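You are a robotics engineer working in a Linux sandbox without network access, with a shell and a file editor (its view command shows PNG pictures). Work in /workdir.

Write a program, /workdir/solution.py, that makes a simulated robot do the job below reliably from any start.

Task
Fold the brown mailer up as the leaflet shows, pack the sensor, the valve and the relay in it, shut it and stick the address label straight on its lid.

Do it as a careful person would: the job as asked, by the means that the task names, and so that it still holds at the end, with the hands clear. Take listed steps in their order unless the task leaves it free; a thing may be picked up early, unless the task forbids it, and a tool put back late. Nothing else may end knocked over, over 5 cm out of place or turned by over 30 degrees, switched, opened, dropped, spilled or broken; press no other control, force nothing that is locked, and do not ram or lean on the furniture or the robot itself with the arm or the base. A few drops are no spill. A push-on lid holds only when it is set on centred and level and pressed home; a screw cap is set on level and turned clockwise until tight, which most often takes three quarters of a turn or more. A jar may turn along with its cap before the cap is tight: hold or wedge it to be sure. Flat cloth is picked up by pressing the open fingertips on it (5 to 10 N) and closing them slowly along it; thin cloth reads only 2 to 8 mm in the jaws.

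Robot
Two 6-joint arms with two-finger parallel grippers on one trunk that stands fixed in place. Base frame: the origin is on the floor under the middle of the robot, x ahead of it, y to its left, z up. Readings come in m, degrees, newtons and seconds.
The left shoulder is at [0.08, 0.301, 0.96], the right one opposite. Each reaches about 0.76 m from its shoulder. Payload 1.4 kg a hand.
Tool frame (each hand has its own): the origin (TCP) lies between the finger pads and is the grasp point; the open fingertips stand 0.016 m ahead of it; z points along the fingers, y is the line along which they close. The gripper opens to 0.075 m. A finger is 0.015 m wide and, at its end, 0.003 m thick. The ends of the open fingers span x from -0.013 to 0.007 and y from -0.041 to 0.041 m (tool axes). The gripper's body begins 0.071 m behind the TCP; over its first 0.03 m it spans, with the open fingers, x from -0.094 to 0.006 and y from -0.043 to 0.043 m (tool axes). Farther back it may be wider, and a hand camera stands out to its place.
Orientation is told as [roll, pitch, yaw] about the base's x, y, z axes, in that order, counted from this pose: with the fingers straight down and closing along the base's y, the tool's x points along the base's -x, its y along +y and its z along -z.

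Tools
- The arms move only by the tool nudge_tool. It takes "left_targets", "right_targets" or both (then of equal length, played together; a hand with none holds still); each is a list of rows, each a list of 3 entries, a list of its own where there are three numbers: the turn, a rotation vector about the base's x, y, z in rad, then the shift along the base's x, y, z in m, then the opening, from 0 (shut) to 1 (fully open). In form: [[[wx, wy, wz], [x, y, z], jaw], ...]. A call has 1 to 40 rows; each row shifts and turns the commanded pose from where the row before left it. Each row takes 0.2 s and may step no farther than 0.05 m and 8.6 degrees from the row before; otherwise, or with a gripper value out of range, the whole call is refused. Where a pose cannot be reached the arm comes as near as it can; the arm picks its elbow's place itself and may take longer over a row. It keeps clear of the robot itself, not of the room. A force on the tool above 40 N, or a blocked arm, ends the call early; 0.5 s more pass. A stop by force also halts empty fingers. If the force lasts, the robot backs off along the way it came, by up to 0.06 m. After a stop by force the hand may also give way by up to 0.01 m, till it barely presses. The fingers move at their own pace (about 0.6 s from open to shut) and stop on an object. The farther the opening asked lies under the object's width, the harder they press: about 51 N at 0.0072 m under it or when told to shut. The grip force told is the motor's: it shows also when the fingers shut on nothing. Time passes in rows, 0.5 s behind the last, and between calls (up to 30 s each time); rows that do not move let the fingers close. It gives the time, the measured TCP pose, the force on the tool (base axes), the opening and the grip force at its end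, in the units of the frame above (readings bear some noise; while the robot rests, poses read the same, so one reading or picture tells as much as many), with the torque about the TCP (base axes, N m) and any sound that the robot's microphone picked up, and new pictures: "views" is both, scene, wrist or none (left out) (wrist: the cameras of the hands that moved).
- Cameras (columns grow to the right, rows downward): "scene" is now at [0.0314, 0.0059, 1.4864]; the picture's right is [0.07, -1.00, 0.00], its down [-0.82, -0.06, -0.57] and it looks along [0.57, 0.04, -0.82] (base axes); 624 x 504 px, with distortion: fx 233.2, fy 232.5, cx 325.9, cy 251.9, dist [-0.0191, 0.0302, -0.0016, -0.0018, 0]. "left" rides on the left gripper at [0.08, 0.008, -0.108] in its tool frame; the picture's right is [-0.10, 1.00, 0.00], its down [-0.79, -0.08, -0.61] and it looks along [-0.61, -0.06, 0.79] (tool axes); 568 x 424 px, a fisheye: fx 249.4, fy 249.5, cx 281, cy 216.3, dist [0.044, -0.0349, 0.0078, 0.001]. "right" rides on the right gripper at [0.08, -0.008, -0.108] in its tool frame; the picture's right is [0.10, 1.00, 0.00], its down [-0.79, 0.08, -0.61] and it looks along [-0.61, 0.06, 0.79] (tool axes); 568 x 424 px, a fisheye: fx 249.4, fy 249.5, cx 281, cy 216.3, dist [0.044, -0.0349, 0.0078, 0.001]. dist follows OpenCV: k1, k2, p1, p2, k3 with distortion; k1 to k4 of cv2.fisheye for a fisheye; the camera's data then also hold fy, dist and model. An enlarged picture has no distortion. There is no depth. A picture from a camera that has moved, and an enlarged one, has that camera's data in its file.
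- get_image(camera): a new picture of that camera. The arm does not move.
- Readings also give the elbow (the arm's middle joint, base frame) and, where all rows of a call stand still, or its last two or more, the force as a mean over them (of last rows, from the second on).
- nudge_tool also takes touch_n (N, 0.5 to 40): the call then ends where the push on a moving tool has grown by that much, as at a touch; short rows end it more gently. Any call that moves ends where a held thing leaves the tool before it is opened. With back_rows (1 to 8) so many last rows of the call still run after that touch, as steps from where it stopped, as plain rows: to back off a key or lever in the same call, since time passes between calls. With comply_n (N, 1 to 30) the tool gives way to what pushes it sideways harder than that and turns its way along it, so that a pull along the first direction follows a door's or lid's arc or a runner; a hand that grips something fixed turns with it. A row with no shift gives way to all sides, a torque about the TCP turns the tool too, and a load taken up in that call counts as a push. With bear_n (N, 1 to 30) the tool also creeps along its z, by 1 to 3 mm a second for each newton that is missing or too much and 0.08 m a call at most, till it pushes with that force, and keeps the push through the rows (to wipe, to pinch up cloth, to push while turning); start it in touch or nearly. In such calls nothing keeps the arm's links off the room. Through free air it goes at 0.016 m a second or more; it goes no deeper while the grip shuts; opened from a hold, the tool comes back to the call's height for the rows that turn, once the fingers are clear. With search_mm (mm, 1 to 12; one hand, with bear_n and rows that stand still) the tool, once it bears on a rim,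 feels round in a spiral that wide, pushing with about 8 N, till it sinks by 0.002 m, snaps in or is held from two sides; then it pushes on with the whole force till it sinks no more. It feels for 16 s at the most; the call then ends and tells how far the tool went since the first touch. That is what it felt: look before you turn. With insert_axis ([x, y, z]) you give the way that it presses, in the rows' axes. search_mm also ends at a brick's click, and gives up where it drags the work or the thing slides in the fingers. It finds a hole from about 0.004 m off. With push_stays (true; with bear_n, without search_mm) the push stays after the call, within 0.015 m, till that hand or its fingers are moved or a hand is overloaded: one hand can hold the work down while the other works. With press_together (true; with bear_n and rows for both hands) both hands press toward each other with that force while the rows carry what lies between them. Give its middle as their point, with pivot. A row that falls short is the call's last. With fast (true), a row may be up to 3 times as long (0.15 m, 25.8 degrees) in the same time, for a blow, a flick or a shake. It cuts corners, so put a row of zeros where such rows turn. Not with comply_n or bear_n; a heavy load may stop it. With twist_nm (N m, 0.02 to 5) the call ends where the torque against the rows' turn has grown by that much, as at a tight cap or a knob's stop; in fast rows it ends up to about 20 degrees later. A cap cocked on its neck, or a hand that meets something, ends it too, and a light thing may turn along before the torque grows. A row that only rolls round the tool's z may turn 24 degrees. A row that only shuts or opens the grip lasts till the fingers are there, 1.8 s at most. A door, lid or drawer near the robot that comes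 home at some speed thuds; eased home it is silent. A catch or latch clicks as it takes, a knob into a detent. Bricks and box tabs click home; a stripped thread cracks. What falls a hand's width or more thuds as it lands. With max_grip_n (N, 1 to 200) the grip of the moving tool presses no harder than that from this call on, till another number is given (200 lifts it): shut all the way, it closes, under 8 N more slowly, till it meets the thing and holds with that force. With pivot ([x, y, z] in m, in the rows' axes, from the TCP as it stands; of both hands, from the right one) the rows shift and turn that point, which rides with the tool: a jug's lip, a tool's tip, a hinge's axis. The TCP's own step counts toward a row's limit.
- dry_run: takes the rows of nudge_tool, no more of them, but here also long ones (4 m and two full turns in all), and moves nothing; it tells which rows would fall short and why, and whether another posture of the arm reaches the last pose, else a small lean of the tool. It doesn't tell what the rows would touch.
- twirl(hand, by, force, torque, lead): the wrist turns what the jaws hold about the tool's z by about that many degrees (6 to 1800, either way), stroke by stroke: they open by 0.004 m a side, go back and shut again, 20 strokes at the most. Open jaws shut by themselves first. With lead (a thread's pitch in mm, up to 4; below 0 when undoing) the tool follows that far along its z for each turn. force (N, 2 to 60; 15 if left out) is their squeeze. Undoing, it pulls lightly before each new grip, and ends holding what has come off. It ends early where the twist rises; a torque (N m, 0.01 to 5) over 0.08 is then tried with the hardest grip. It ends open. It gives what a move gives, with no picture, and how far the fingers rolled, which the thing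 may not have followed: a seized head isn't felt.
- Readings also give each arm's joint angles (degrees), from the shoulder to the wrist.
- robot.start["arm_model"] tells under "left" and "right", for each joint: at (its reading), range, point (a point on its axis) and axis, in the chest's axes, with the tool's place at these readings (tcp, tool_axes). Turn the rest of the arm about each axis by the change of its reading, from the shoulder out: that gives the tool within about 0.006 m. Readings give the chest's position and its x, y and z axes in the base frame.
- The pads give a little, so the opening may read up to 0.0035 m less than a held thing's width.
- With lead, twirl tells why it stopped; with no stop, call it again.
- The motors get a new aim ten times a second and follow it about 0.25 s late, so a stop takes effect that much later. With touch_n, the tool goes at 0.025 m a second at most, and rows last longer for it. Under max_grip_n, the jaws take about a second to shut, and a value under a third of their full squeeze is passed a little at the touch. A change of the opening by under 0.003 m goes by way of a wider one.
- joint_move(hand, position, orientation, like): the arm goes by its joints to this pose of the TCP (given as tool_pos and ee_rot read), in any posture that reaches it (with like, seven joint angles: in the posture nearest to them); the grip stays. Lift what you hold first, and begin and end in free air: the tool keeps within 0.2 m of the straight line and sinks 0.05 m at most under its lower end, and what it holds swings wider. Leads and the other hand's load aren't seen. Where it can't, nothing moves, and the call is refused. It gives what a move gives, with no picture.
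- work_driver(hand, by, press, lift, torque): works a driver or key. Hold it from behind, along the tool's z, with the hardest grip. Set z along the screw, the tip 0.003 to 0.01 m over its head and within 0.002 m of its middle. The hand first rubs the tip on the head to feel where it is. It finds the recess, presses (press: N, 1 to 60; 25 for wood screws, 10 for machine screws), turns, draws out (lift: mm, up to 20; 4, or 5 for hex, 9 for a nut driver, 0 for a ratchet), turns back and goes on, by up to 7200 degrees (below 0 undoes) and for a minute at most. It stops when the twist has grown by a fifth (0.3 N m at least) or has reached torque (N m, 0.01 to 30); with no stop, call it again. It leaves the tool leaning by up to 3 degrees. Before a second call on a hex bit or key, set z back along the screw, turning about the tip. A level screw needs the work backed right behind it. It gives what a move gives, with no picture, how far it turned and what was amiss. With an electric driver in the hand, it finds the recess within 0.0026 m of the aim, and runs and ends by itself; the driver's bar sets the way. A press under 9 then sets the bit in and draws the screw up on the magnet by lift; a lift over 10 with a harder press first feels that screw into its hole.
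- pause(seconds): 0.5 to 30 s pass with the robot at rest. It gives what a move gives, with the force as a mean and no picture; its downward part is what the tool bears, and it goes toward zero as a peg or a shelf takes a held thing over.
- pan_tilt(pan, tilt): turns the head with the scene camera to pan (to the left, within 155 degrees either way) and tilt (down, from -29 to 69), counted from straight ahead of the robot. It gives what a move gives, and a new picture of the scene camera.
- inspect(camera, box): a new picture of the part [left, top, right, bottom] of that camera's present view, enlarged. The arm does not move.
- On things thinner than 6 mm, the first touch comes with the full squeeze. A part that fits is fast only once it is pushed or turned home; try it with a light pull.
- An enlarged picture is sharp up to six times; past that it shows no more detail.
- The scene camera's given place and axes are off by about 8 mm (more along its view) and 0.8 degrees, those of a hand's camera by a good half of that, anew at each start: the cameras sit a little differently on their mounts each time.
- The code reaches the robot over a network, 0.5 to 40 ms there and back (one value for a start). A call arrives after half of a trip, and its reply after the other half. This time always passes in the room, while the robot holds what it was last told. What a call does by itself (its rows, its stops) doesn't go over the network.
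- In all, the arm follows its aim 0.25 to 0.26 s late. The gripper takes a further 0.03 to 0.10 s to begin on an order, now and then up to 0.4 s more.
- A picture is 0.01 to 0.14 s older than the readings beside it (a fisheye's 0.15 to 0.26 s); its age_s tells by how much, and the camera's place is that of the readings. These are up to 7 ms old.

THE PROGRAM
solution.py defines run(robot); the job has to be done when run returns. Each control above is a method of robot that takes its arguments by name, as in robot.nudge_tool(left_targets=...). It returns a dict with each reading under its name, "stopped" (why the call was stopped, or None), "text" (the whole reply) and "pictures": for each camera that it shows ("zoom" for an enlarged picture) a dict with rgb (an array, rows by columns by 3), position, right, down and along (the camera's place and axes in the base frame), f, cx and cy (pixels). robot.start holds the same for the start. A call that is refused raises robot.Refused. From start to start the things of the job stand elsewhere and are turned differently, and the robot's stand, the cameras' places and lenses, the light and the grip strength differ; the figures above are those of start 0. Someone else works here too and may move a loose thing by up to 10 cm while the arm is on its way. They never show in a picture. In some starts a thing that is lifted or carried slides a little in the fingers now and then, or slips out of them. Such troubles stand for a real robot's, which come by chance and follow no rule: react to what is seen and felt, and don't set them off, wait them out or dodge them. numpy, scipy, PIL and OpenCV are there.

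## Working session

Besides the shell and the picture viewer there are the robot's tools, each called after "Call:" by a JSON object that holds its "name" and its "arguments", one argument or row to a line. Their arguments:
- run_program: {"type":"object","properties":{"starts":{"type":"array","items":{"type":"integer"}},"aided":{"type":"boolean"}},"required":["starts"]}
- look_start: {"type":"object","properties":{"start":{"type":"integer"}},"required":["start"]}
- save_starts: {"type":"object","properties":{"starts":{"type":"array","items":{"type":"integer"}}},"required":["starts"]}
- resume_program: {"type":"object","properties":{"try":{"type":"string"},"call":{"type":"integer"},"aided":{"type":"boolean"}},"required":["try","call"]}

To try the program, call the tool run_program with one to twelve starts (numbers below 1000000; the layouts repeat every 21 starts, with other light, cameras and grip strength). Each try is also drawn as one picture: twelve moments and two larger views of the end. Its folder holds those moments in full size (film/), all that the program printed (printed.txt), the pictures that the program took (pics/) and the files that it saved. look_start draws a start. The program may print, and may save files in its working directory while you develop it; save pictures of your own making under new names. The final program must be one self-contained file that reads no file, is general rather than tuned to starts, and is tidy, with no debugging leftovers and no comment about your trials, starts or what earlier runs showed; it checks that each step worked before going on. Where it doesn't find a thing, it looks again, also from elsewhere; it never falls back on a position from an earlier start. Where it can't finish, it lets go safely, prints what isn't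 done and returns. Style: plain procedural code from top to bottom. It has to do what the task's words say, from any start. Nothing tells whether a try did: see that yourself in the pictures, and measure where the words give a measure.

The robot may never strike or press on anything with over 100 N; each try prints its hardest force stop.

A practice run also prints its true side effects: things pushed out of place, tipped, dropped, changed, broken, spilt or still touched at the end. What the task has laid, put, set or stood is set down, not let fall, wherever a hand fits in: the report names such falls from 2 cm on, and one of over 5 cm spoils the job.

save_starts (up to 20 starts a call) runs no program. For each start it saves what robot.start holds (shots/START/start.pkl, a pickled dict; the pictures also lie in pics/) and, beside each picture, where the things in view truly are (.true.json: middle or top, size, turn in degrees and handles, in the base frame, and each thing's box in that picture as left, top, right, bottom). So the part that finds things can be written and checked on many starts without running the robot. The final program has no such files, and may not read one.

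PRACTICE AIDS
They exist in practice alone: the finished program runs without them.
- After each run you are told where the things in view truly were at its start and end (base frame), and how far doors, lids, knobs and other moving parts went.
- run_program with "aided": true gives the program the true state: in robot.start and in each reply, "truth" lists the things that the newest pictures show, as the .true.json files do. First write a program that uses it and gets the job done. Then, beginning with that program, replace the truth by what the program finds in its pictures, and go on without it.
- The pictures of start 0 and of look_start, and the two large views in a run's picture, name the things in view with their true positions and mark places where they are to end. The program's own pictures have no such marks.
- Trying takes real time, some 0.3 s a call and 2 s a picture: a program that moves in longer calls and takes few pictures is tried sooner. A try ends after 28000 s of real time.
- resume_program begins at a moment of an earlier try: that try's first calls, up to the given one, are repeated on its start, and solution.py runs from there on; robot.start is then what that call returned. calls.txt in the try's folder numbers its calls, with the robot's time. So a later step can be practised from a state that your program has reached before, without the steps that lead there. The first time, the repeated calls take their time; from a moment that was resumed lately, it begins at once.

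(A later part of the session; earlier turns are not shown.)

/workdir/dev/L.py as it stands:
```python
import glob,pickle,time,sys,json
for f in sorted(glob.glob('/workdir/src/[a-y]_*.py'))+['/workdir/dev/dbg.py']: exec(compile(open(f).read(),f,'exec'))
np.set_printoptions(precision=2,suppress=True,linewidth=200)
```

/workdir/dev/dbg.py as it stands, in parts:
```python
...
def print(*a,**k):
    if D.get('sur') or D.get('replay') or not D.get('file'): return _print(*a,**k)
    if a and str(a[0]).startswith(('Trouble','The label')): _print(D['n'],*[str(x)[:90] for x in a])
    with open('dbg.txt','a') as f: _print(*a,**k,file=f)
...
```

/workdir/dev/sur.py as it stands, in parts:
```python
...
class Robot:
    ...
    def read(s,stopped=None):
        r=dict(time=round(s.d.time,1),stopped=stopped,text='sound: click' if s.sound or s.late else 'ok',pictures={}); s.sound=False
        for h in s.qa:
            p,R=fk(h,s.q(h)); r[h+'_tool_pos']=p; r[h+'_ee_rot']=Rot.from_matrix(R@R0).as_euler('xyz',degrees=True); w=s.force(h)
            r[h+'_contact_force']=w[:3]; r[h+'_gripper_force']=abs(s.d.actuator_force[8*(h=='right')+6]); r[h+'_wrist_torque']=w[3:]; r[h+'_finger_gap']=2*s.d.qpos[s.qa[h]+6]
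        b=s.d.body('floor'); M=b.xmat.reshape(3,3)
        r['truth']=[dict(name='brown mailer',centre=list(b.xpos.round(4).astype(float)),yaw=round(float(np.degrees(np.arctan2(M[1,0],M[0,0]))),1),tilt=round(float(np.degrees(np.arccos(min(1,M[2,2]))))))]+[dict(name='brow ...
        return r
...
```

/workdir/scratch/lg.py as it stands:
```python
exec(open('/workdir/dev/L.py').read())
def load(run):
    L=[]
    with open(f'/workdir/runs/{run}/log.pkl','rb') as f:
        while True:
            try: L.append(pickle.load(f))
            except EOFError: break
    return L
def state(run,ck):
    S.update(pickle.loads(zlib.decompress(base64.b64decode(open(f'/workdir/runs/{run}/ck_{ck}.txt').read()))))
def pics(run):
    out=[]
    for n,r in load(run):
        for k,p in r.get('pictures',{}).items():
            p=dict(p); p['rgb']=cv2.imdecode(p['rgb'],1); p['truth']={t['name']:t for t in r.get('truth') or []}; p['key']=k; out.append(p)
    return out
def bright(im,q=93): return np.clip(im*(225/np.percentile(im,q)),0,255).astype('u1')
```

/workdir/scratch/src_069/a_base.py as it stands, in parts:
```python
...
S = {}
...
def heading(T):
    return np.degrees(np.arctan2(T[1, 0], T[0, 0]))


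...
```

```bash
cd /workdir; cat dev/o.py | head -20; cat dev/hands.py | head -30; python3 dev/hands.py 069_start46 08 191 233 | cut -c1-220; python3 dev/o.py 069_start46 3 520 9 191-236
```

```text
"o.py run cols width n n n ... : montage of the program's own debug pictures"
import sys,glob,cv2,numpy as np
d=sys.argv[1]; d=d if '/' in d else f'/workdir/runs/{d}'; cols,w=int(sys.argv[2]),int(sys.argv[3]); a=sys.argv[4:]
F=sorted(glob.glob(d+'/o*.jpg'),key=lambda f:int(f.split('/o')[-1][:-4])); N=[int(f.split('/o')[-1][:-4]) for f in F]
if a: F=[f for f,n in zip(F,N) if any(int(x.split('-')[0])<=n<=int(x.split('-')[-1]) for x in a)]
I=[]
for f in F:
    im=cv2.resize(cv2.imread(f),(w,int(w*0.78)),interpolation=cv2.INTER_AREA); cv2.putText(im,f.split('/o')[-1][:-4],(3,14),0,0.5,(0,0,255),2); I.append(im)
I+=[I[0]*0]*(-len(I)%cols); cv2.imwrite('/workdir/scratch/m.png',np.vstack([np.hstack(I[i:i+cols]) for i in range(0,len(I),cols)]))
exec(open('/workdir/scratch/lg.py').read())
import sys
run,ck,a,b=sys.argv[1],sys.argv[2],int(sys.argv[3]),int(sys.argv[4])
L=load(run); state(run,ck)
print(S['box'][:2,3], S['left']['offsets'], S['right']['offsets'])
for i in range(a,b+1):
    n,r=L[i-1]
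    if n!='nudge_tool': continue
    S['reply']=r
    t={x['name']:x for x in r.get('truth') or []}
    print(i,*[(at(inv(S['box'])@forward(h,read_joints(h)+S[h]['offsets']),TIP).round().tolist(), (S['box'][:3,:3].T@r[h+'_contact_force']).round().tolist(), read_joints(h).round().astype(int).tolist()) for h in SIDE], [round(v['now']) for k,v in t.items() if k.endswith('front wall')], (r['stopped'] or '')[:30])
[401.66 -14.22] [-1.39  3.06 -4.59  4.99  1.19  0.55] [ 1.39 -2.33  3.34 -5.79 -0.03 -4.34]
192 ([-40.0, -23.0, 37.0], [-1.0, -1.0, 0.0], [41, 25, 123, 0, 94, 34]) ([87.0, 100.0, 103.0], [2.0, -4.0, -0.0], [23, 53, 55, 66, 95, 27]) [90] 
193 ([-36.0, -19.0, 4.0], [-1.0, -2.0, 16.0], [41, 31, 125, -9, 93, 34]) ([87.0, 100.0, 103.0], [1.0, -3.0, -0.0], [23, 53, 55, 66, 95, 27]) [88] 
194 ([-36.0, -19.0, 4.0], [-2.0, -2.0, 15.0], [41, 31, 125, -9, 93, 34]) ([88.0, 101.0, 31.0], [-2.0, 0.0, 1.0], [21, 75, 30, 79, 90, 26]) [88] 
195 ([-36.0, -19.0, 4.0], [-3.0, -3.0, 16.0], [41, 31, 125, -9, 93, 34]) ([87.0, 103.0, 27.0], [-1.0, 1.0, 0.0], [21, 77, 27, 80, 90, 26]) [88] 
196 ([-36.0, -19.0, 4.0], [-2.0, -3.0, 15.0], [41, 31, 125, -9, 93, 34]) ([92.0, 96.0, 22.0], [-1.0, 1.0, -0.0], [21, 76, 30, 79, 90, 26]) [88] 
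197 ([-34.0, -19.0, 4.0], [-0.0, -3.0, 14.0], [41, 31, 125, -10, 93, 34]) ([87.0, 96.0, 22.0], [-2.0, -0.0, -1.0], [21, 76, 30, 79, 89, 26]) [88] 
198 ([-32.0, -21.0, 4.0], [-1.0, -2.0, 15.0], [41, 31, 125, -10, 92, 34]) ([82.0, 72.0, 59.0], [-1.0, -0.0, 8.0], [33, 32, 129, -29, 117, 29]) [86] 
200 ([-34.0, -17.0, 4.0], [-1.0, -2.0, 14.0], [41, 31, 125, -10, 93, 34]) ([88.0, 87.0, 40.0], [0.0, -2.0, 1.0], [25, 45, 86, 34, 99, 28]) [86] 
201 ([-34.0, -17.0, 4.0], [-1.0, -3.0, 15.0], [41, 31, 125, -10, 93, 34]) ([105.0, 78.0, 37.0], [-0.0, -2.0, 1.0], [19, 65, 50, 71, 89, 29]) [86] 
202 ([-34.0, -17.0, 4.0], [-2.0, -3.0, 16.0], [41, 31, 125, -10, 93, 34]) ([107.0, 72.0, 39.0], [2.0, -5.0, -0.0], [19, 66, 48, 74, 89, 29]) [86] 
203 ([-34.0, -17.0, 4.0], [-2.0, -2.0, 15.0], [41, 31, 125, -10, 93, 34]) ([106.0, 74.0, 41.0], [0.0, 2.0, 1.0], [19, 65, 48, 74, 89, 29]) [86] 
204 ([-32.0, -15.0, 5.0], [-1.0, -1.0, 12.0], [41, 31, 125, -11, 93, 34]) ([98.0, 72.0, 43.0], [-1.0, 1.0, 0.0], [20, 65, 48, 73, 88, 29]) [77] 
205 ([-32.0, -16.0, 5.0], [-3.0, -3.0, 17.0], [41, 31, 125, -11, 93, 34]) ([104.0, 20.0, 34.0], [2.0, -0.0, 13.0], [36, 29, 135, -23, 122, 35]) [77] 
207 ([-32.0, -14.0, 4.0], [-1.0, -1.0, 12.0], [41, 31, 125, -11, 93, 34]) ([104.0, 55.0, 47.0], [1.0, -4.0, 1.0], [25, 39, 94, 34, 100, 33]) [77] 
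208 ([-32.0, -14.0, 4.0], [-0.0, -1.0, 13.0], [41, 31, 125, -11, 93, 34]) ([107.0, 78.0, 44.0], [-0.0, -1.0, 0.0], [19, 64, 50, 72, 89, 31]) [77] 
209 ([-32.0, -14.0, 4.0], [-1.0, -1.0, 14.0], [41, 31, 125, -11, 93, 34]) ([109.0, 70.0, 45.0], [1.0, -5.0, 0.0], [19, 64, 49, 74, 89, 31]) [77] 
210 ([-32.0, -14.0, 4.0], [-1.0, -1.0, 13.0], [41, 31, 125, -11, 93, 34]) ([111.0, 71.0, 41.0], [1.0, -4.0, -0.0], [19, 65, 49, 74, 89, 31]) [77] 
211 ([-31.0, -13.0, 5.0], [-0.0, -1.0, 11.0], [41, 31, 125, -12, 93, 34]) ([104.0, 73.0, 42.0], [-1.0, -2.0, 2.0], [19, 65, 49, 73, 88, 31]) [75] 
212 ([-31.0, -15.0, 4.0], [-2.0, -2.0, 14.0], [41, 31, 125, -11, 93, 34]) ([107.0, 20.0, 33.0], [1.0, 2.0, 4.0], [37, 30, 134, -22, 125, 37]) [74] 
214 ([-32.0, -13.0, 4.0], [-0.0, -1.0, 12.0], [41, 31, 125, -12, 93, 34]) ([106.0, 56.0, 49.0], [1.0, -2.0, 0.0], [25, 39, 94, 34, 101, 35]) [74] 
215 ([-32.0, -13.0, 4.0], [-1.0, -1.0, 12.0], [41, 31, 125, -12, 93, 34]) ([114.0, 68.0, 39.0], [-0.0, -3.0, -0.0], [18, 62, 55, 70, 89, 32]) [74] 
216 ([-32.0, -13.0, 4.0], [-0.0, -1.0, 12.0], [41, 31, 125, -12, 93, 34]) ([112.0, 72.0, 48.0], [0.0, -2.0, -0.0], [18, 62, 52, 73, 89, 32]) [74] 
217 ([-32.0, -13.0, 4.0], [-1.0, -1.0, 12.0], [41, 31, 125, -12, 93, 34]) ([117.0, 67.0, 43.0], [-1.0, 4.0, 0.0], [18, 62, 54, 71, 89, 32]) [74] 
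218 ([-31.0, -12.0, 5.0], [0.0, 0.0, 12.0], [41, 31, 125, -12, 93, 34]) ([111.0, 69.0, 44.0], [-2.0, 2.0, -0.0], [18, 62, 54, 71, 88, 33]) [72] 
219 ([-30.0, -13.0, 4.0], [0.0, -2.0, 13.0], [41, 31, 125, -12, 93, 34]) ([110.0, 23.0, 34.0], [1.0, 0.0, 6.0], [36, 29, 131, -15, 124, 39]) [72] 
221 ([-31.0, -12.0, 4.0], [-0.0, -2.0, 12.0], [41, 31, 125, -12, 93, 34]) ([111.0, 48.0, 44.0], [1.0, -3.0, 1.0], [24, 39, 94, 36, 101, 37]) [72] 
222 ([-31.0, -12.0, 4.0], [-1.0, -1.0, 13.0], [41, 31, 125, -12, 93, 34]) ([116.0, 75.0, 43.0], [-0.0, 0.0, 0.0], [18, 62, 54, 70, 89, 33]) [72] 
223 ([-31.0, -12.0, 4.0], [-0.0, -1.0, 12.0], [41, 31, 125, -12, 93, 34]) ([118.0, 67.0, 44.0], [1.0, -3.0, -0.0], [18, 62, 53, 72, 89, 33]) [72] 
224 ([-31.0, -12.0, 4.0], [-1.0, -2.0, 12.0], [41, 31, 125, -12, 93, 34]) ([118.0, 70.0, 44.0], [1.0, -3.0, -0.0], [18, 62, 53, 72, 89, 33]) [72] 
225 ([-30.0, -11.0, 5.0], [-0.0, 0.0, 10.0], [41, 31, 125, -12, 93, 34]) ([114.0, 72.0, 44.0], [0.0, -3.0, 0.0], [18, 62, 53, 71, 88, 33]) [71] 
226 ([-30.0, -11.0, 4.0], [-1.0, -0.0, 12.0], [41, 31, 125, -12, 93, 34]) ([112.0, 26.0, 37.0], [2.0, 1.0, 7.0], [35, 29, 131, -14, 124, 39]) [70] 
228 ([-30.0, -6.0, 147.0], [-1.0, -0.0, 1.0], [40, 13, 114, 17, 93, 34]) ([112.0, 25.0, 37.0], [2.0, 0.0, 6.0], [36, 29, 131, -15, 124, 39]) [71] 
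229 ([-414.0, -125.0, 203.0], [-0.0, 2.0, 0.0], [-19, -3, 114, 65, 90, -20]) ([112.0, 25.0, 37.0], [1.0, -0.0, 6.0], [36, 29, 131, -15, 125, 39]) [71] 
230 ([-414.0, -129.0, 203.0], [0.0, 3.0, 1.0], [-19, -3, 114, 66, 90, -21]) ([112.0, 23.0, 35.0], [-0.0, -2.0, 12.0], [37, 30, 134, -21, 127, 39]) [71] 
232 ([-203.0, 68.0, 36.0], [-0.0, 0.0, 0.0], [-3, 40, 113, 3, 40, 8]) ([112.0, 23.0, 35.0], [-0.0, -2.0, 11.0], [37, 30, 134, -22, 128, 39]) [] 
233 ([-72.0, 42.0, 108.0], [-1.0, -0.0, -1.0], [25, 16, 132, -20, 74, 31]) ([111.0, 23.0, 35.0], [1.0, -3.0, 10.0], [37, 30, 134, -22, 128, 39]) [] 
```

View /workdir/scratch/m.png

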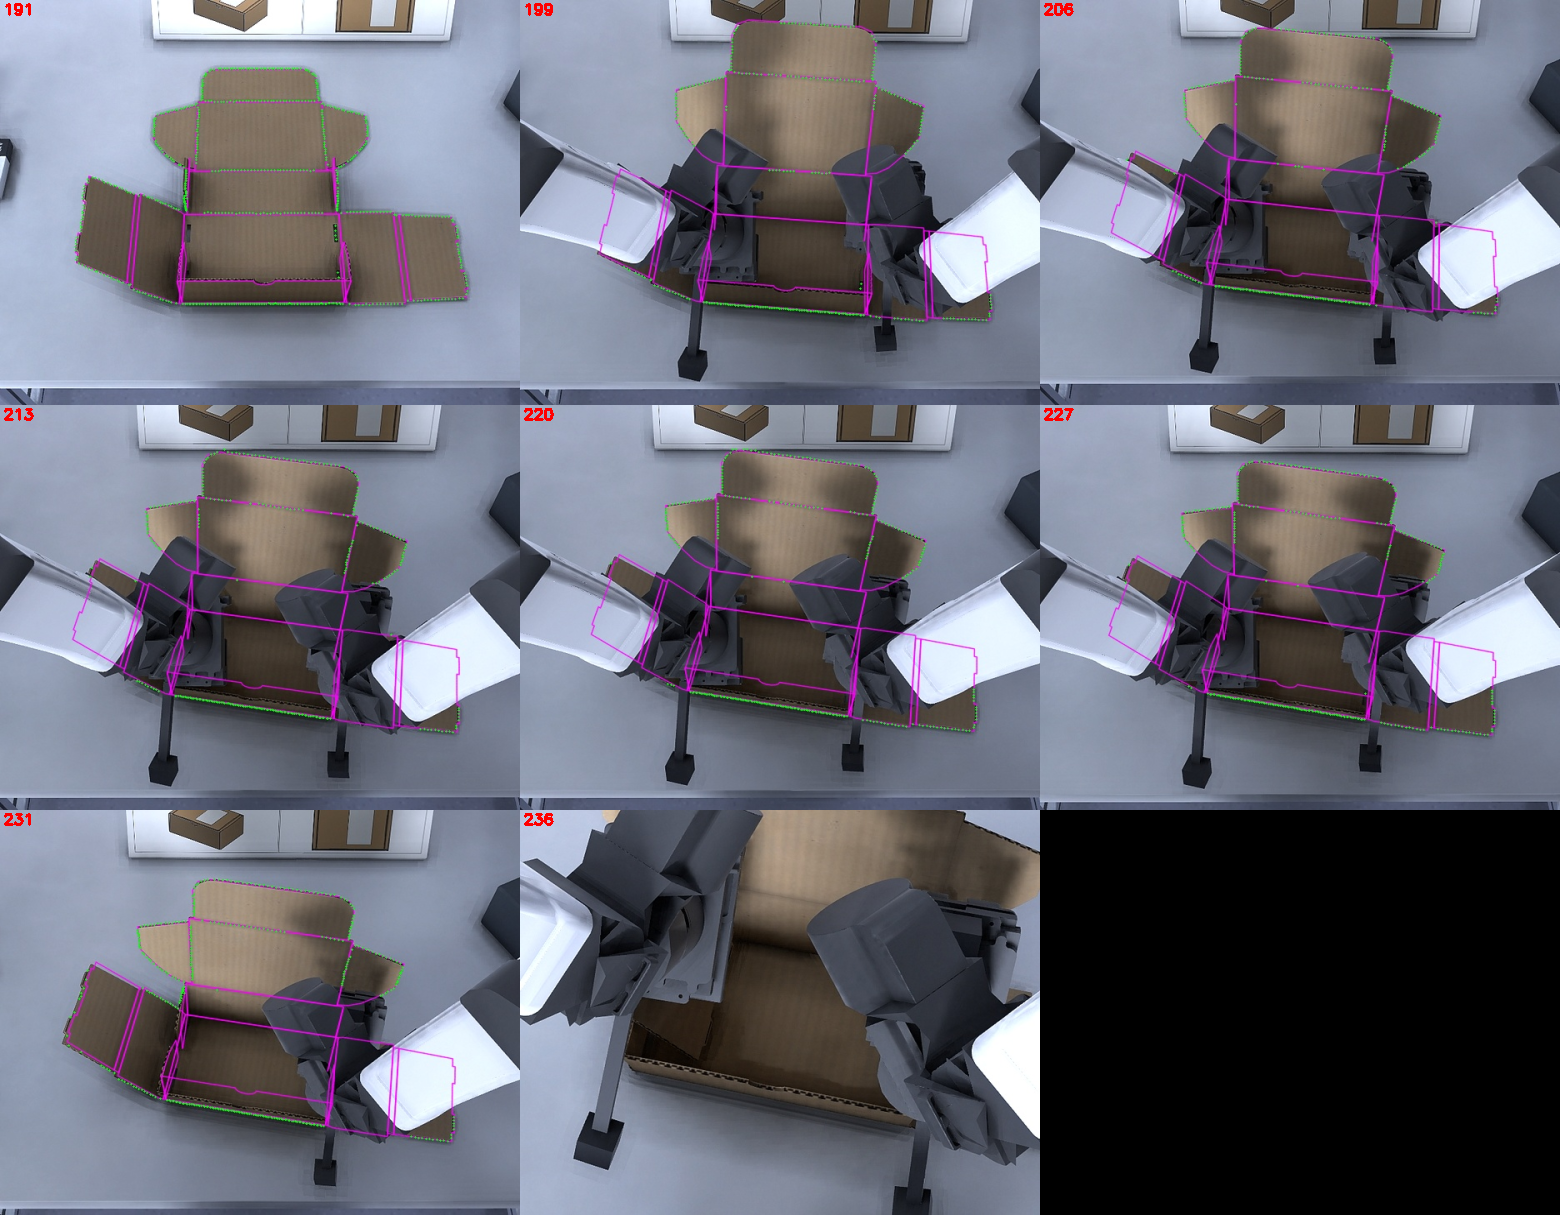

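```bash
cd /workdir; cat src/e_find.py
```

```text
# ---------------------------------------------------------------- finding the mailer, and where the hands truly are

MOUNT = {'left': twist(np.array([79.8, 7.9, -107.3, -28.43, -31.37, 91.77])),
         'right': twist(np.array([79.8, -7.9, -107.3, -30.55, -27.72, 81.10]))}
FINGER_EDGE = np.array([(6.5, 44.5, -8), (6, 40, 16), (6, 37.5, 16), (-6, 37.5, 16), (-27, 38, -8)])


def picture(camera):
    call('pause', seconds=0.5)
    return prepare(dict(call('get_image', camera=camera)['pictures'][camera]))


def scene_camera(pic):
    return camera_pose(pic) @ S['scene']


def hand_camera(h):
    return tool_pose(h) @ S[h]['mount']


def enlarged(place, half):
    """An enlarged picture of what the scene camera sees round a place."""
    view = S['view']
    p = at(inv(scene_camera(view)), place)
    u, v = project(view, p)
    size = view['f'] * half / p[2]
    height, width = view['rgb'].shape[:2]
    box = np.clip([u - size, v - 0.8 * size, u + size, v + 0.8 * size], 0, [width - 1, height - 1] * 2)
    return prepare(dict(call('inspect', camera='scene', box=[int(b) for b in box])['pictures']['zoom']))


def from_above(pic, camera, image, height=0, scale=3):
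    """An image of a camera laid on the table's plane; rows run along x and columns along y, scale mm each."""
    x, y = np.mgrid[100:900:scale, -700:700:scale].astype(float)
    return sample(image, project(pic, at(inv(camera), np.stack([x, y, np.full_like(x, TABLE + height)], -1))))


def find_blank(pic):
    """The pose of the flat blank, by trying its shape at every turn."""
    brown = from_above(pic, scene_camera(pic), pic['brown'], scale=5)
    brown = np.pad(2 * brown - 1, 70, constant_values=-1)
    best = (-1e9, None)
    for yaw in range(0, 360, 4):
        shape = np.zeros((141, 141), np.float32)
        for _, _, _, outline in PANELS.values():
            corners = np.array(outline) @ turn(Z, yaw)[:2, :2].T / 5 + 70
            cv2.fillPoly(shape, [np.round(corners[:, ::-1]).astype(np.int32)], 1)
        _, score, _, (j, i) = cv2.minMaxLoc(cv2.matchTemplate(brown, shape, cv2.TM_CCORR))
        if score / shape.sum() > best[0]:
            best = (score / shape.sum(), flat_pose(100 + 5 * i, -700 + 5 * j, yaw))
    return best[1] if best[0] > 0.3 else None


def fit_mount(h, pic):
    """The hand camera's place on the hand, from the open fingertips in front of the card."""
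    rgb = pic['rgb'].astype(np.float32)
    red = rgb[..., 0] - 0.8 * rgb[..., 2]
    t = np.r_[np.arange(0.1, 0.95, 0.07), 1.3, 1.5, 1.7, np.arange(3.1, 3.95, 0.07)]
    edge = np.column_stack([np.interp(t, range(5), c) for c in FINGER_EDGE.T])
    ahead = np.column_stack([np.interp(t + 0.01, range(5), c) for c in FINGER_EDGE.T])
    edge, ahead = (np.vstack([e, e * [1, -1, 1]]) for e in (edge, ahead))
    v = np.zeros(3)

    def pixels(v, points=edge):
        return project(pic, at(inv(shift(v) @ MOUNT[h]), points))

    for reach in (14, 10, 5, 3, 3):
        px = pixels(v)
        normal = unit(pixels(v, ahead) - px)[:, ::-1] * [-1, 1] * np.sign(edge[:, 1:2])
        steps = np.arange(-reach, reach + 0.1, 0.25)
        line = px[:, None] + steps[:, None] * normal[:, None]
        rise = (sample(red, line + normal[:, None]) - sample(red, line - normal[:, None])).clip(0)
        rise *= (rise > 0.6 * rise.max(1, keepdims=True)) & (abs(steps - steps[rise.argmax(1), None]) < 2)
        good = rise.max(1) > 0.4 * np.percentile(rise.max(1), 80)
        found = px + normal * ((rise @ steps) / (rise.sum(1) + 1e-9))[:, None]
        fit = least_squares(lambda v: np.r_[np.sum((pixels(v) - found) * normal, 1)[good], v / 10], v,
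                            loss='cauchy', f_scale=reach / 5)
        v = fit.x
    return shift(v) @ MOUNT[h] if (abs(fit.fun) < 1).sum() > 0.7 * len(edge) else None


def sight(pic, camera, box):
    """The flat blank's pose in a camera, from a guess that may be some degrees off."""
    pivot = shift(0, 0, -200 if 'dist' in pic else 0)

    def explain(v):
        return [inv(camera @ pivot @ twist(v) @ inv(pivot)) @ box], {}

    v, share = fit_outline([pic], explain, [15] * 3 + [4] * 3, (40, 40, 30, 20, 12, 7, 4, 3, 3))
    return explain(v)[0][0] if share > 0.5 else None


def find_mailer():
    """Finds the flat blank with the scene camera, and by it that camera's true height and tilt."""
    for pan, tilt in ((0, 58), (15, 50), (-15, 64)):
        S['view'] = prepare(dict(call('pan_tilt', pan=pan, tilt=tilt)['pictures']['scene']))
        box = find_blank(S['view'])
        if box is None:
            continue
        pic = enlarged(at(box, [0, 70, 0]), 330)
        T = sight(pic, scene_camera(pic), box)
        if T is not None:
            S['box'] = box
            return pic, T
    raise Failed('the flat mailer is not to be seen')


def calibrate(scene_pic, scene_sight):
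    """Finds the offsets of all joints and the cameras' true places from views of the flat blank."""
    views = []
    centre = at(S['box'], [0, 30, 0])
    for h, s in SIDE.items():
        mounts = []
        for yaw, lean, height in ((20, (0, 0), 70), (80, (0, -0.3), 90), (-35, (0.3, -0.2), 100), (45, (0.1, 0), 60)):
            frame = flat_pose(np.clip(centre[0], 380, 440), s * max(s * centre[1] + 20, -30), -s * yaw)
            travel(**{h: [aim([-40, 0, height], [lean[0], s * lean[1], -1], Y, frame=frame, jaw=OPEN)]})
            pic = picture(h)
            mounts.append(fit_mount(h, pic))
            T = sight(pic, hand_camera(h), S['box'])
            if T is not None:
                views.append((h, read_joints(h), T))
        travel(**{h: [aside(h)]})
        mounts = [m for m in mounts if m is not None]
        if not mounts or sum(v[0] == h for v in views) < 2:
            raise Failed('the %s camera does not show the blank and the fingers' % h)
        S[h]['mount'] = shift(np.median([m[:3, 3] for m in mounts], 0) - MOUNT[h][:3, 3]) @ MOUNT[h]

    def misses(v):
        box = S['box'] @ flat_pose(*v[:3], 0)
        scene = inv(camera_pose(scene_pic)) @ box @ inv(scene_sight)
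        out = [scene[:3, 3] / 6, rotvec(scene) / 0.5, v[3:] / 2]
        for h, q, T in views:
            seen = box @ inv(S[h]['mount'] @ T)
            told = forward(h, q + (v[3:9] if h == 'left' else v[9:]))
            out += [(seen - told)[:3, 3] / 1.5, rotvec(seen @ inv(told)) / [0.4, 0.4, 0.8], (seen - forward(h, q))[:3, 3] / 10]
        return np.concatenate(out)

    fit = least_squares(misses, np.zeros(15), loss='soft_l1')
    v = fit.x
    S['box'] = S['box'] @ flat_pose(*v[:3], 0)
    S['scene'] = inv(camera_pose(scene_pic)) @ S['box'] @ inv(scene_sight)
    for h, offsets in (('left', v[3:9]), ('right', v[9:])):
        S[h]['offsets'] = offsets
        S[h]['way'] = way(forward(h, S[h]['q'] + offsets))
    debug('calibration', v[3:9], v[9:], [S[h]['mount'][:3, 3] - MOUNT[h][:3, 3] for h in SIDE], round(np.sqrt(np.mean(fit.fun ** 2)), 2), len(views))


def look(h=None, moved=3, unsure=None, half=290, needed=True):
    """Updates the mailer's pose and unsure folds from the scene camera, or these and the hand's pose from its camera.

    Returns the share of the outline that fits; a needed look fails where that is small.
    """
    unsure = unsure or {}
    pic = S['picture'] = picture(h) if h else enlarged(at(S['box'], [0, 40, 60]), half)
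    if h:
        S[h]['local'] = np.zeros(6)
    camera = tool_pose(h) if h else scene_camera(pic)

    def state(v):
        folds = {**S['folds'], **{name: S['folds'].get(name, 0) + a for name, a in zip(unsure, v[9:])}}
        return S['box'] @ flat_pose(*v[:3], 0), folds

    def explain(v):
        box, folds = state(v)
        return [inv(twist_at(camera, v[3:9]) @ S[h]['mount'] if h else camera @ twist(v[3:9])) @ box], folds

    own = np.array([1.5, 1.5, 2, 0.6, 0.6, 1] if h else [0.3] * 3 + [0.03] * 3)
    share, v = 0, None
    for far, loose in ((moved, 1), (moved, 5)) if h else ((moved, 1), (20, 1), (50, 1)):
        spread = np.r_[far, far, min(far / 2.5, 12), loose * own, list(unsure.values())]
        fit = (fit_outline([pic], explain, spread, (30, 20) * (loose > 1) + (20, 12, 7, 4, 3, 3)) if h else
               fit_outline([pic], explain, spread, (12, 7, 4, 3, 3), fit_shape(pic, explain, spread)))
        if v is None or fit[1] > share + 0.1:
            v, share = fit
        if share > (0.8 if h else 0.6):
            break
    debug('look', h or '', v[:3], v[3:9] if h else dict(zip(unsure, [round(state(v)[1][k]) for k in unsure])), round(share, 2), overlay=(pic, explain(v)[0][0], state(v)[1]))
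    if share > 0.4:
        S['box'], S['folds'] = state(v)
        if h:
            S[h]['local'] = v[3:9]
    if h:
        S[h]['way'] = {**S[h]['way'], 'pose': twist_at(forward(h, S[h]['q'] + S[h]['offsets']), S[h]['local'] - S[h]['trim'])}
    require(share > 0.4 or not needed, 'the mailer does not look as it should')
    return share


def choose(unsure, *guesses):
    """Looks with each of some guesses at the folds, and keeps the one that fits best."""
    box, folds, fits = S['box'], S['folds'], []
    for guess in guesses:
        S.update(box=box, folds=folds | guess)
        fits.append((look(moved=15, unsure=unsure, needed=False), S['box'], S['folds']))
    share, S['box'], S['folds'] = max(fits, key=lambda fit: fit[0])
    require(share > 0.4, 'the mailer does not look as it should')


def see_fold(name, edges, angles):
    """Measures a fold by the cut edges of its panel in the last picture; tells whether they show."""
    T = inv(scene_camera(S['picture'])) @ S['box']
    plain = np.array([min(fluting(S['picture'], T, {**S['folds'], name: a}, name, edge) for edge in edges) for a in angles])
    if plain.max() > 0.07:
        S['folds'][name] = angles[(plain > 0.85 * plain.max()) & (abs(angles - angles[plain.argmax()]) < 7)].mean()
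    debug('edge', name, round(plain.max(), 2), fold(name))
    return plain.max() > 0.07


def see_front_wall():
    if not see_fold('front', [[(15 * s, -124), (85 * s, -124)] for s in (1, -1)], np.arange(50, 101)):
        choose(dict(front=8, front_earL=10, front_earR=10), {}, dict(front=0, front_earL=0, front_earR=0))
    return fold('front')


def see_front_ear(h):
    edge = [(-SIDE[h] * x, -y) for x, y in ((100, 120.5), (120, 120.5), (141, 108.7))]
    see_fold('front_ear' + LETTER[h], [edge], np.arange(-60, 121, 3))
    return fold('front_ear' + LETTER[h])


def flap_shows(h):
    """Whether the last picture shows card beside a side wall."""
    points = [[(-SIDE[h] * x, y, 0) for x in (120, 130, 140)] for y in range(-40, 41, 10)]
    return sample(S['picture']['brown'], project(S['picture'], at(inv(scene_camera(S['picture'])) @ S['box'], points))).mean() > 0.3
```

```bash
cd /workdir; cat > dev/rb.py <<'E'
import sys,glob,re
for d in sorted(sum([glob.glob('/workdir/runs/%s_start*'%p) for p in sys.argv[1:]],[])):
    try: t=open(d+'/dbg.txt').read()
    except Exception: continue
    if 'raised' not in t: continue
    L=t.split('\n'); out=[]
    for i,l in enumerate(L):
        if ' raised ' in l:
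            m=re.search(r'raised (.) at \[(.*?)\] miss \[(.*?)\]',l); n=L[i+1]
            k=re.search(r'look +\[(.*?)\]',n); f=re.search(r' front=(\d+)',n); b=re.search(r' back=(\d+)',n)
            out.append('%s m%s d%s b%s f%s'%(m[1],[round(float(x)) for x in m[3].split()],[round(float(x)) for x in k[1].split()] if k else '',b and b[1],f and f[1]))
        if 'the first side wall' in l or 'Trouble: a side' in l: out.append('OK' if 'done' in l else 'FAIL'); break
    print(d.split('/')[-1].replace('_start',' '),' | '.join(out).replace(', ',','))
E
python3 dev/rb.py 066 067 068 069
```

```text
066 0 l m[0,-2,3] d[0,2,0] b58 f92 | l m[2,-2,-2] d[1,3,-1] b79 f92 | l m[1,-2,3] d[0,1,-1] b84 f92 | OK
066 1 r m[4,-3,-7] d[5,0,-1] b55 f88 | r m[1,-4,-5] d[0,2,0] b76 f88 | r m[3,-6,-6] d[2,1,-1] b83 f88 | OK
066 11 r m[0,-4,-1] d[2,1,0] b54 f88 | r m[6,-8,-15] d[6,-2,-3] b72 f88 | r m[-2,-2,-4] d[-2,6,1] b81 f88 | r m[0,-3,-5] d[1,1,0] b83 f87 | OK
066 13 r m[2,-3,-7] d[3,0,-1] b57 f88 | r m[6,-7,-12] d[6,-2,-3] b76 f88 | r m[1,-3,-8] d[1,6,-2] b81 f85 | r m[0,-1,-5] d[1,2,-1] b84 f84 | OK
066 15 r m[-1,-1,-3] d[2,2,0] b58 f91 | r m[-2,-2,-1] d[1,1,0] b78 f91 | r m[1,-4,-6] d[3,-1,-1] b82 f91 | OK
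066 17 r m[0,-1,-3] d[2,0,-1] b57 f91 | r m[3,-7,-8] d[5,-2,-2] b77 f89 | r m[2,-8,-9] d[4,1,-3] b82 f86 | r m[0,-7,-8] d[0,2,-2] b82 f84 | OK
066 19 r m[-2,-1,-1] d[0,1,0] b58 f91 | r m[0,-3,0] d[1,2,0] b78 f91 | r m[0,-3,-5] d[2,2,0] b83 f91 | OK
066 2 l m[-1,2,-3] d[-4,0,1] b57 f90 | l m[-2,0,-8] d[-2,-1,2] b77 f89 | l m[-4,-5,-10] d[-5,-2,2] b81 f87 | OK
066 4 r m[-20,24,37] d[1,1,0] bNone f90 | r m[4,-4,-9] d[5,4,-1] b72 f89 | r m[0,-5,-5] d[3,2,-1] b80 f86 | r m[3,-6,-13] d[2,3,-2] b79 f82 | r m[3,-5,-11] d[2,2,-2] b82 f80 | OK
066 7 r m[1,-2,0] d[2,3,0] b57 f86 | r m[0,-3,1] d[0,2,1] b79 f86 | r m[0,-4,0] d[0,1,0] b83 f86 | OK
066 9 r m[1,-1,-2] d[2,0,0] b57 f87 | r m[1,-2,-3] d[1,0,0] b78 f87 | r m[0,-1,0] d[0,2,1] b83 f87 | OK
068 0 l m[0,-1,-2] d[0,1,0] b58 f89 | l m[2,-3,-3] d[1,2,-1] b78 f88 | l m[0,-2,2] d[0,2,-1] b84 f88 | OK
068 23 l m[-1,1,-2] d[-2,1,0] b58 f90 | l m[0,0,-2] d[-1,0,0] b79 f90 | l m[-2,0,-6] d[-2,0,1] b84 f89 | OK
068 24 r m[1,0,-6] d[1,1,-1] b57 f88 | r m[0,-2,-4] d[0,2,1] b78 f88 | r m[0,-3,2] d[0,1,1] b82 f88 | OK
068 27 r m[1,-2,-9] d[1,1,0] b51 f86 | r m[3,-12,-18] d[1,8,4] b66 f86
068 29 r m[-1,-2,-3] d[1,0,0] b57 f90 | r m[-2,-3,1] d[0,1,0] b78 f90 | r m[-2,-2,0] d[0,1,0] b83 f90 | OK
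068 31 r m[-1,0,1] d[1,-62,0] b44 fNone | r m[7,-7,-16] d[4,-14,0] b60 fNone | r m[2,-2,-3] d[1,-14,0] b67 fNone | r m[1,-7,-10] d[-1,-14,0] b70 fNone | r m[7,-10,-16] d[8,-14,-1] b74 fNone | r m[4,-8,-11] d[3,-12,-1] b78 f1 | r m[3,-8,-13] d[3,-13,-1] b81 f1 | r m[2,-7,-8] d[2,-14,0] b82 f1
068 32 r m[1,-5,-3] d[2,1,0] b55 f92 | r m[1,-7,0] d[0,1,0] b76 f92 | r m[0,-5,-2] d[1,4,1] b83 f91 | OK
068 33 r m[6,-5,-11] d[4,-2,-2] b55 f89 | r m[0,-2,-4] d[-1,4,0] b76 f88 | r m[1,-2,-4] d[0,1,0] b83 f88 | OK
068 35 r m[3,-1,-4] d[2,0,-1] b57 f88 | r m[3,-2,-3] d[1,-1,-1] b78 f88 | r m[6,-6,-8] d[4,-3,-3] b82 f86 | OK
068 37 l m[-1,-2,0] d[-1,2,0] b58 f89 | l m[-1,-4,-1] d[-1,2,0] b79 f89 | l m[-1,-5,-2] d[-1,2,-1] b84 f89 | OK
068 39 r m[6,-6,-13] d[6,0,-1] b57 f88 | r m[0,-4,-6] d[1,3,0] b77 f87 | r m[-1,-4,-2] d[0,1,0] b83 f87 | OK
068 5 r m[-1,-3,1] d[1,1,0] b58 f92 | r m[-2,-2,-2] d[1,2,1] b80 f92 | r m[-1,-3,-3] d[1,0,0] b84 f92 | OK
069 23 l m[-6,-6,-9] d[-5,-4,3] b56 f88 | l m[0,-2,-7] d[-1,3,1] b76 f86 | l m[-1,-3,-4] d[-2,-1,1] b82 f85 | OK
069 27 r m[-1,-3,0] d[1,1,0] b58 f89 | r m[-1,-5,-6] d[2,0,-1] b78 f88 | r m[-2,-4,-4] d[1,2,0] b83 f88 | OK
069 29 r m[-2,-3,0] d[1,1,0] b56 f88 | r m[-2,-5,-1] d[0,1,0] b77 f88 | r m[-2,-3,-2] d[0,2,1] b83 f88 | OK
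069 32 r m[2,-6,-8] d[1,1,0] b56 f88 | r m[0,-5,-3] d[0,2,0] b77 f88 | r m[1,-5,1] d[0,2,1] b83 f88 | OK
069 33 r m[1,-2,-2] d[1,2,0] b55 f90 | r m[0,-2,-3] d[0,1,0] b77 f89 | r m[0,-2,-2] d[0,1,0] b83 f89 | OK
069 35 r m[1,4,-4] d[1,1,0] b57 f85 | r m[4,-3,-10] d[2,0,-2] b77 f84 | r m[7,-5,-12] d[4,0,-2] b80 f81 | r m[2,-1,-10] d[0,6,-1] b81 f77 | FAIL
069 39 r m[3,-5,-8] d[4,1,0] b57 f88 | r m[1,-4,-3] d[1,2,0] b77 f87 | r m[1,-2,-3] d[1,1,-1] b83 f86 | OK
069 42 l m[-1,-3,2] d[0,1,0] b57 f88 | l m[1,-1,-3] d[1,2,-1] b78 f88 | l m[0,-3,1] d[0,1,0] b83 f88 | OK
069 46 r m[-8,11,10] d[8,-5,-5] b55 f86 | r m[2,-8,-12] d[0,10,-2] b71 f77 | r m[4,-7,-10] d[3,2,-2] b79 f74 | r m[2,-3,-9] d[2,4,-1] b79 f72 | r m[2,-3,-6] d[2,2,0] b83 f70 | FAIL
069 5 r m[-1,-2,-1] d[1,1,0] b58 f88 | r m[-1,-3,-6] d[2,0,0] b78 f88 | r m[-3,-1,1] d[0,1,1] b84 f88 | OK
069 55 r m[4,-3,-8] d[5,-1,-2] b57 f88 | r m[1,-2,-4] d[1,2,0] b77 f88 | r m[1,-2,-4] d[2,1,0] b83 f88 | OK
```

```bash
cd /workdir; awk '/CHECKPOINT 08/{p=1} /CHECKPOINT 09|FAILED/{p=0} p' runs/066_start4/dbg.txt | cut -c1-220 | head -14; python3 - <<'E'
exec(open('/workdir/scratch/lg.py').read())
L=load('069_start46')
for i in (196,197,198,200): print(i,L[i-1][1]['text'][:900].replace('\n',' | '));print()
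E
for s in 29 33 35 39 55 5 27 32; do python3 - $s <<'E'
import sys
exec(open('/workdir/scratch/lg.py').read())
state('069_start'+sys.argv[1],'08'); print(sys.argv[1],S['box'][:2,3].round(),round(heading(S['box'])),S['right']['offsets'].round(1),S['right']['local'].round(1))
E
done
```

```text
CHECKPOINT 08 call 185 t 355.9
   done: the first side flap
[192] raised r at [70.1 84.8 87.2] miss [-19.9  24.   37.4] rot [7.3 4.7 0.6] F [-1.1 -2.4 16.1] gap 1.9 grip 53
[193] look  [ 1.1  0.9 -0.2] {'back': 56} 0.87 | Rbackear=89 Lfrontear=92 front=90 Louter=43 Rfrontear=91 Lbackear=90 Lwalltop=1 box[ 2. -3.  1.] y-0 t0
[199] raised r at [93.5 39.5 38.1] miss [ 3.5 -4.3 -9.2] rot [-2.1  0.4 -0.9] F [0.8 0.4 6.1] gap 2.3 grip 53
[200] look  [ 4.8  3.9 -0.8] {'back': 72} 0.82 | Rbackear=91 Lfrontear=88 front=89 Rfrontear=91 Louter=42 Lbackear=90 back=72 box[ 5. -0.  1.] y-1 t0
[206] raised r at [89.7 31.1 39. ] miss [-0.3 -4.6 -4.7] rot [-1.5  1.  -0.4] F [ 1.7 -4.  10. ] gap 2.4 grip 53
[207] look  [ 3.4  1.9 -1.3] {'back': 79} 0.79 | Rbackear=90 Lfrontear=88 Rfrontear=90 front=86 Louter=41 Lbackear=90 back=80 Lwalltop=1 box[ 3. -2.  1.] y-2 t0
[213] raised r at [92.7 29.7 30.9] miss [  2.7  -6.  -12.9] rot [-2.2  0.5 -0.5] F [0.3 2.1 3.6] gap 2.0 grip 53
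[214] look  [ 1.7  3.3 -2. ] {'back': 79} 0.87 | Rbackear=89 Lfrontear=81 Rfrontear=90 front=82 Louter=41 Lbackear=90 back=79 box[ 2. -0.  1.] y-2 t0
[220] raised r at [93.1 30.9 32.4] miss [  3.1  -4.7 -11.4] rot [-2.3  0.4 -0.8] F [1.3 1.6 3.9] gap 2.3 grip 53
[221] look  [ 2.4  1.9 -1.5] {'back': 82} 0.84 | Rbackear=90 Lfrontear=81 front=80 Rfrontear=90 Louter=40 Lbackear=90 back=82 box[ 3. -2.  1.] y-2 t0
[225] look  [ 0.1 -0.2 -0.1] {'back': 87} 0.66 | Rbackear=90 Rfrontear=90 back=87 front=79 lid=-1 Lbackear=90 box[ 1. -4.  1.] y-1 t0
[227] up [ 5.3 -7.4 -5.3] | Rbackear=90 Linner=4 Lwalltop=6 Rfrontear=90 Louter=90 Lfrontear=90 Lbackear=90 box[ 1. -4.  1.] y-1 t0
196 time: 368.9 | left_tool_pos: [0.3631, 0.018, 0.7672] | left_ee_rot: [-18.0, -29.2, -1.0] | left_contact_force: [-2.9, 1.9, 15.4] | left_wrist_torque: [0.04, 0.08, 0.01] | left_finger_gap: 0.0001 | left_gripper_force: 39.6 | left_joint angles: [40.9, 30.7, 0.0, 125.1, -9.5, 93.4, 34.1] | left_elbow: [0.1749, 0.1982, 1.1905] | right_tool_pos: [0.488, -0.1183, 0.7762] | right_ee_rot: [-2.5, 5.2, -5.1] | right_contact_force: [1.2, 1.1, -0.4] | right_wrist_torque: [0.03, -0.02, -0.02] | right_finger_gap: 0.036 | right_gripper_force: 0.0 | right_joint angles: [20.7, 76.1, 0.0, 30.4, 79.3, 90.0, 25.6] | right_elbow: [0.3179, -0.2033, 1.026] | right joints allow a turn about the tool's z of: [90.0, -150.0] | chest position: [-0.0001, 0.0, 0.96] | chest axes: [[1.0, 0.0, 0.0002], [0.0, 1.0, 0.0], [-0.0002, 0.0, 1.0]] | head pan, tilt: [-0.1, 58.0]

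197 time: 370.2 | left_tool_pos: [0.3638, 0.0169, 0.7674] | left_ee_rot: [-18.4, -29.4, -0.9] | left_contact_force: [-2.8, 0.4, 13.8] | left_mean force: [-2.19, 1.02, 14.04] | left_wrist_torque: [0.04, 0.09, 0.03] | left_finger_gap: 0.0001 | left_gripper_force: 39.7 | left_joint angles: [40.9, 30.8, 0.0, 125.1, -9.9, 93.3, 34.1] | left_elbow: [0.1749, 0.1982, 1.1905] | right_tool_pos: [0.4883, -0.1141, 0.7769] | right_ee_rot: [-1.6, 5.2, -5.4] | right_contact_force: [-0.2, 1.6, -0.7] | right_mean force: [-0.43, 1.6, 0.01] | right_wrist_torque: [0.02, 0.04, -0.17] | right_finger_gap: 0.0022 | right_gripper_force: 53.6 | right_joint angles: [20.8, 76.0, 0.0, 30.3, 79.0, 89.1, 26.0] | right_elbow: [0.3179, -0.2033, 1.026] | right joints allow a turn about the tool's z of: [90.0, -150.0] | chest position: [-0.0001, 0.0, 0.96] | chest axes: [[1.0, 0.0, 0.0002], [0.0, 1.0, 0.0], [-0.0002, 0.0, 1.0]] | head pan, tilt: [-0.1, 58.0]

198 time: 373.3 | left_tool_pos: [0.3611, 0.0151, 0.7673] | left_ee_rot: [-19.1, -28.7, -1.2] | left_contact_force: [-2.1, 0.9, 14.6] | left_wrist_torque: [0.01, 0.09, -0.08] | left_finger_gap: 0.0001 | left_gripper_force: 40.1 | left_joint angles: [40.9, 30.8, 0.0, 125.1, -9.8, 92.2, 34.1] | left_elbow: [0.1783, 0.1977, 1.1856] | right_tool_pos: [0.4644, -0.1036, 0.792] | right_ee_rot: [9.4, -53.5, -12.8] | right_contact_force: [-0.3, 1.0, 8.4] | right_wrist_torque: [0.51, 0.08, -0.35] | right_finger_gap: 0.0024 | right_gripper_force: 52.8 | right_joint angles: [33.2, 31.7, 0.0, 128.8, -29.2, 117.3, 28.8] | right_elbow: [0.1918, -0.2114, 1.186] | right joints allow a turn about the tool's z of: [90.0, -150.0] | chest position: [-0.0002, 0.0, 0.96] | chest axes: [[1.0, 0.0, 0.0003], [0.0, 1.0, 0.0], [-0.0003, 0.0, 1.0]] | head pan, tilt: [-0.1, 58.0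]

200 time: 376.3 | left_tool_pos: [0.3654, 0.0163, 0.7675] | left_ee_rot: [-18.7, -29.6, -0.7] | left_contact_force: [-1.6, 0.6, 14.3] | left_mean force: [-1.81, 0.79, 13.25] | left_wrist_torque: [0.06, 0.06, -0.02] | left_finger_gap: 0.0001 | left_gripper_force: 40.2 | left_joint angles: [40.8, 30.9, 0.0, 125.1, -10.4, 93.2, 34.1] | left_elbow: [0.1769, 0.1981, 1.1898] | right_tool_pos: [0.4787, -0.1125, 0.7886] | right_ee_rot: [-0.6, -17.8, -4.4] | right_contact_force: [-1.9, -0.3, 1.0] | right_mean force: [-2.36, -0.99, 0.55] | right_wrist_torque: [0.01, 0.02, -0.04] | right_finger_gap: 0.036 | right_gripper_force: 0.1 | right_joint angles: [24.8, 45.2, 0.0, 85.5, 33.9, 99.1, 28.1] | right_elbow: [0.2506, -0.2115, 1.1473] | right joints allow a turn about the tool's z of: [90.0, -150.0] | chest position: [-0.0001, 0.0, 0.96] | chest axes: [[1.0, 0.0, 0.0002], [0.0, 1.0, 0.0], [-0.0002, 0.0, 1.0]] | head pan, tilt: [-0.1, 58.0]

29 [392. -10.] -88 [ 0.3 -0.2  0.3 -0.4  1.2 -2.9] [ 0.3  0.1 -0.1 -0.2 -0.  -0.3]
33 [388.  -3.] -88 [ 1.6 -2.   2.7 -3.4  2.5  1.7] [ 0.6  0.1  1.4 -0.1 -0.5 -0.3]
35 [387.  -5.] -89 [-1.  -1.   1.1 -0.7 -2.   0.4] [ 0.1  0.2  0.6  0.1 -0.4 -0.2]
39 [375.  31.] -90 [ 0.9 -0.8  1.3 -2.8 -1.3  0.6] [ 0.5  0.4  0.9  0.4 -0.2 -0.2]
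55 [393. -11.] -90 [ 0.6 -1.   1.2 -2.8  1.4 -0.1] [ 0.4  0.1  0.5 -0.3 -0.4 -0.3]
5 [370. -31.] -91 [-1.5 -0.   0.1  1.1 -1.5  4.2] [-0.1 -0.5 -0.7 -0.2  0.1 -0.3]
27 [383.  -8.] -92 [-1.6  1.8 -2.7  5.6  0.1  1.1] [-0.2 -0.5 -1.4 -0.2  0.3 -0.4]
32 [392.  -2.] -88 [-0.3 -0.   0.7  0.7  0.7  0.9] [ 0.5  0.1  0.2 -0.1 -0.  -0.4]
```

```bash
cd /workdir; grep -n "^def " src/g_parts.py; sed -n '/^def station/,/^def lower/p' src/g_parts.py | head -230
```

```text
3:def cell(p):
8:def blank_outline(pose):
12:def spots(places, radius):
19:def find_table():
37:def on_table(place, inside):
41:def map_room(parts):
63:def colours(pic):
81:def part_picture(name, yaw, foot):
94:def valve_ports(light, yaw):
105:def without_fingers(h):
116:def see_part(name, pic, camera, least, near=None):
149:def find_parts(*names):
174:def gripping(pose, slant, up=0, **more):
179:def unhindered(h, ways):
190:def route_to(goal, slant):
198:def plan_grip(name, goal):
211:def drag_part(name, goal):
235:def come_over(name, goal):
256:def lower(h, goal, slant):
271:def carry(name, goal):
299:def free_place(name, taken):
312:def put_aside(name, taken):
321:def clear_away(taken):
333:def in_box(part):
338:def pack(name):
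366:def area(pose, half, near, far):
371:def crowding(points, wanted):
375:def work_pose():
385:def swept_by(route):
393:def station(pose):
397:def plan_route(goal):
415:def solid_spot(point):
422:def slide(goal):
446:def slide_to(stop, slack):
455:def place_blank():
468:def shutting_pose(pose):
475:def drag_box(goal, slack=1):
492:def on_front_wall(h, down):
def station(pose):
    return np.array([*(pose @ MIDDLE)[:2, 3], heading(pose)])


def plan_route(goal):
    """The route to a pose that keeps the blank off the feeder and the leaflet, straight or by way of a place to turn."""
    def cost(route):
        swept = swept_by(route)
        left = max(swept[..., 1].max() + 150 - S['edge'], 0)
        return 5 * crowding(swept, 18).max() + left / 10 + len(route) + abs(np.diff(route, axis=0)).sum() / 100

    a, b = station(S['box']), station(goal)
    short = wrap(b[2] - a[2])
    routes = []
    for spin in [short] + [short - 360 * np.sign(short)] * bool(abs(short) > 100):
        end = np.r_[b[:2], a[2] + spin]
        routes += [np.array([a, end])] + [np.array([a] + [(x, y, a[2] + t * spin) for t in turns] + [end])
                                         for x in range(int(b[0]) - 30, int(b[0]) + 60, 30) for y in range(-120, 151, 30)
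                                         for turns in ([0], [0.5], [1], [0, 1])]
    return min(routes, key=cost)


def solid_spot(point):
    """The nearest place on the flat blank that is clear of its edges, creases and slots."""
    plain = cv2.dilate(FLAT, np.ones((33, 39))) == cv2.erode(FLAT, np.ones((33, 39)))
    places = np.argwhere(plain & (FLAT > 0))[:, ::-1] - (250, 150)
    return places[np.linalg.norm(places - point[:2], axis=1).argmin()]


def slide(goal):
    """Drags the blank toward (x, y, yaw) with the shut fingers of both hands, turning it by 50 degrees at the most."""
    start = station(S['box'])
    spin = wrap(goal[2] - start[2])
    path = np.r_[goal[:2] - start[:2], spin] / (abs(spin) // 50 + 1)

    def pressing(h, t, down, drag=0):
        s = SIDE[h]
        spot = solid_spot(at(MIDDLE @ turn(Z, -start[2] - 0.5 * path[2]), [0, 100 * s, 0]))
        places = [at(flat_pose(*(start + u * path)) @ inv(MIDDLE), [*spot, CARD + 1]) for u in (t, t + 0.01)]
        radial = (places[0] - [60, 300 * s, 0]) * [1, 1, 0]
        fingers = unit(radial) * np.clip((np.linalg.norm(radial) - 420) / 250, 0, 0.8) - Z
        return aim(places[0], fingers, at(turn(Z, (t - 0.5) * path[2]), Y), frame=np.eye(4), jaw=0,
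                   force=down * (drag * unit(places[1] - places[0]) - Z))

    travel(**{h: [shifted(pressing(h, 0, 0), 90 * Z, jaw=0), shifted(pressing(h, 0, 0), 20 * Z)] for h in SIDE})
    move(step=8, **{h: [pressing(h, 0, 0), pressing(h, 0, 7)] for h in SIDE})
    move(step=15, rest=1, **{h: [pressing(h, t, 7, 0.55) for t in np.linspace(0, 1, 6)] for h in SIDE})
    lift(left=0, right=0)
    S['box'] = flat_pose(*(start + path)) @ inv(MIDDLE)
    park()
    look(moved=25, half=330)


def slide_to(stop, slack):
    for _ in range(11):
        off = stop - station(S['box'])
        if max(np.linalg.norm(off[:2]) / 12, abs(wrap(off[2])) / 3.5) < slack:
            return
        slide(stop)
    raise Failed('the blank does not slide into place')


def place_blank():
    """Clears the parts away and slides the blank to where it is to be folded."""
    goal = S['place'] = work_pose()
    route = plan_route(goal)
    debug('route', route)
    later = S['later'] = shutting_pose(goal)
    hands = np.vstack([area(goal, 285, -45, 20), area(goal, 170, -130, 125), area(later, 165, -130, 400), blank_outline(goal)])
    clear_away(spots(swept_by(route), 55) | spots(hands, 50))
    for stop in route[1:-1]:
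        slide_to(stop, 2)
    slide_to(route[-1], 1)


def shutting_pose(pose):
    """Where the box is packed and shut."""
    x = max(418, S['front'] + 72)
    y = min(range(-100, 141, 10), key=lambda y: 30 * crowding(area(flat_pose(x, y, -90), 125, -85, 85), 10) + abs(y - np.interp(pose[1, 3], [20, 60], [-30, 10])))
    return flat_pose(x, y, -90)


def drag_box(goal, slack=1):
    """Takes the box to a pose by its front wall."""
    for _ in range(3):
        if max(np.linalg.norm((goal - S['box'])[:2, 3]) / 10, abs(wrap(heading(goal) - heading(S['box']))) / 2.5) < slack:
            return
        h = 'left' if S['box'][1, 3] > 60 else 'right'
        hold = on_front_wall(h, 0)
        travel(**{h: [idle(hold, 90, jaw=36), idle(hold, 45)]})
        move(step=12, **{h: [hold] + [{**hold, 'jaw': 0}] * 4})
        pull = 0.6 * unit((goal - S['box'])[:3, 3])
        S['box'] = goal
        move(step=10, rest=1, **{h: [{**on_front_wall(h, 0), 'force': pull}]})
        lift(90, **{h: 36})
        park()
        look(moved=8, unsure={'lid': 4})


def on_front_wall(h, down):
    return aim([-30 * SIDE[h], -61, 42], [0.45 * SIDE[h], 0, -1], SIDE[h] * Y, force=-down * Z)
```

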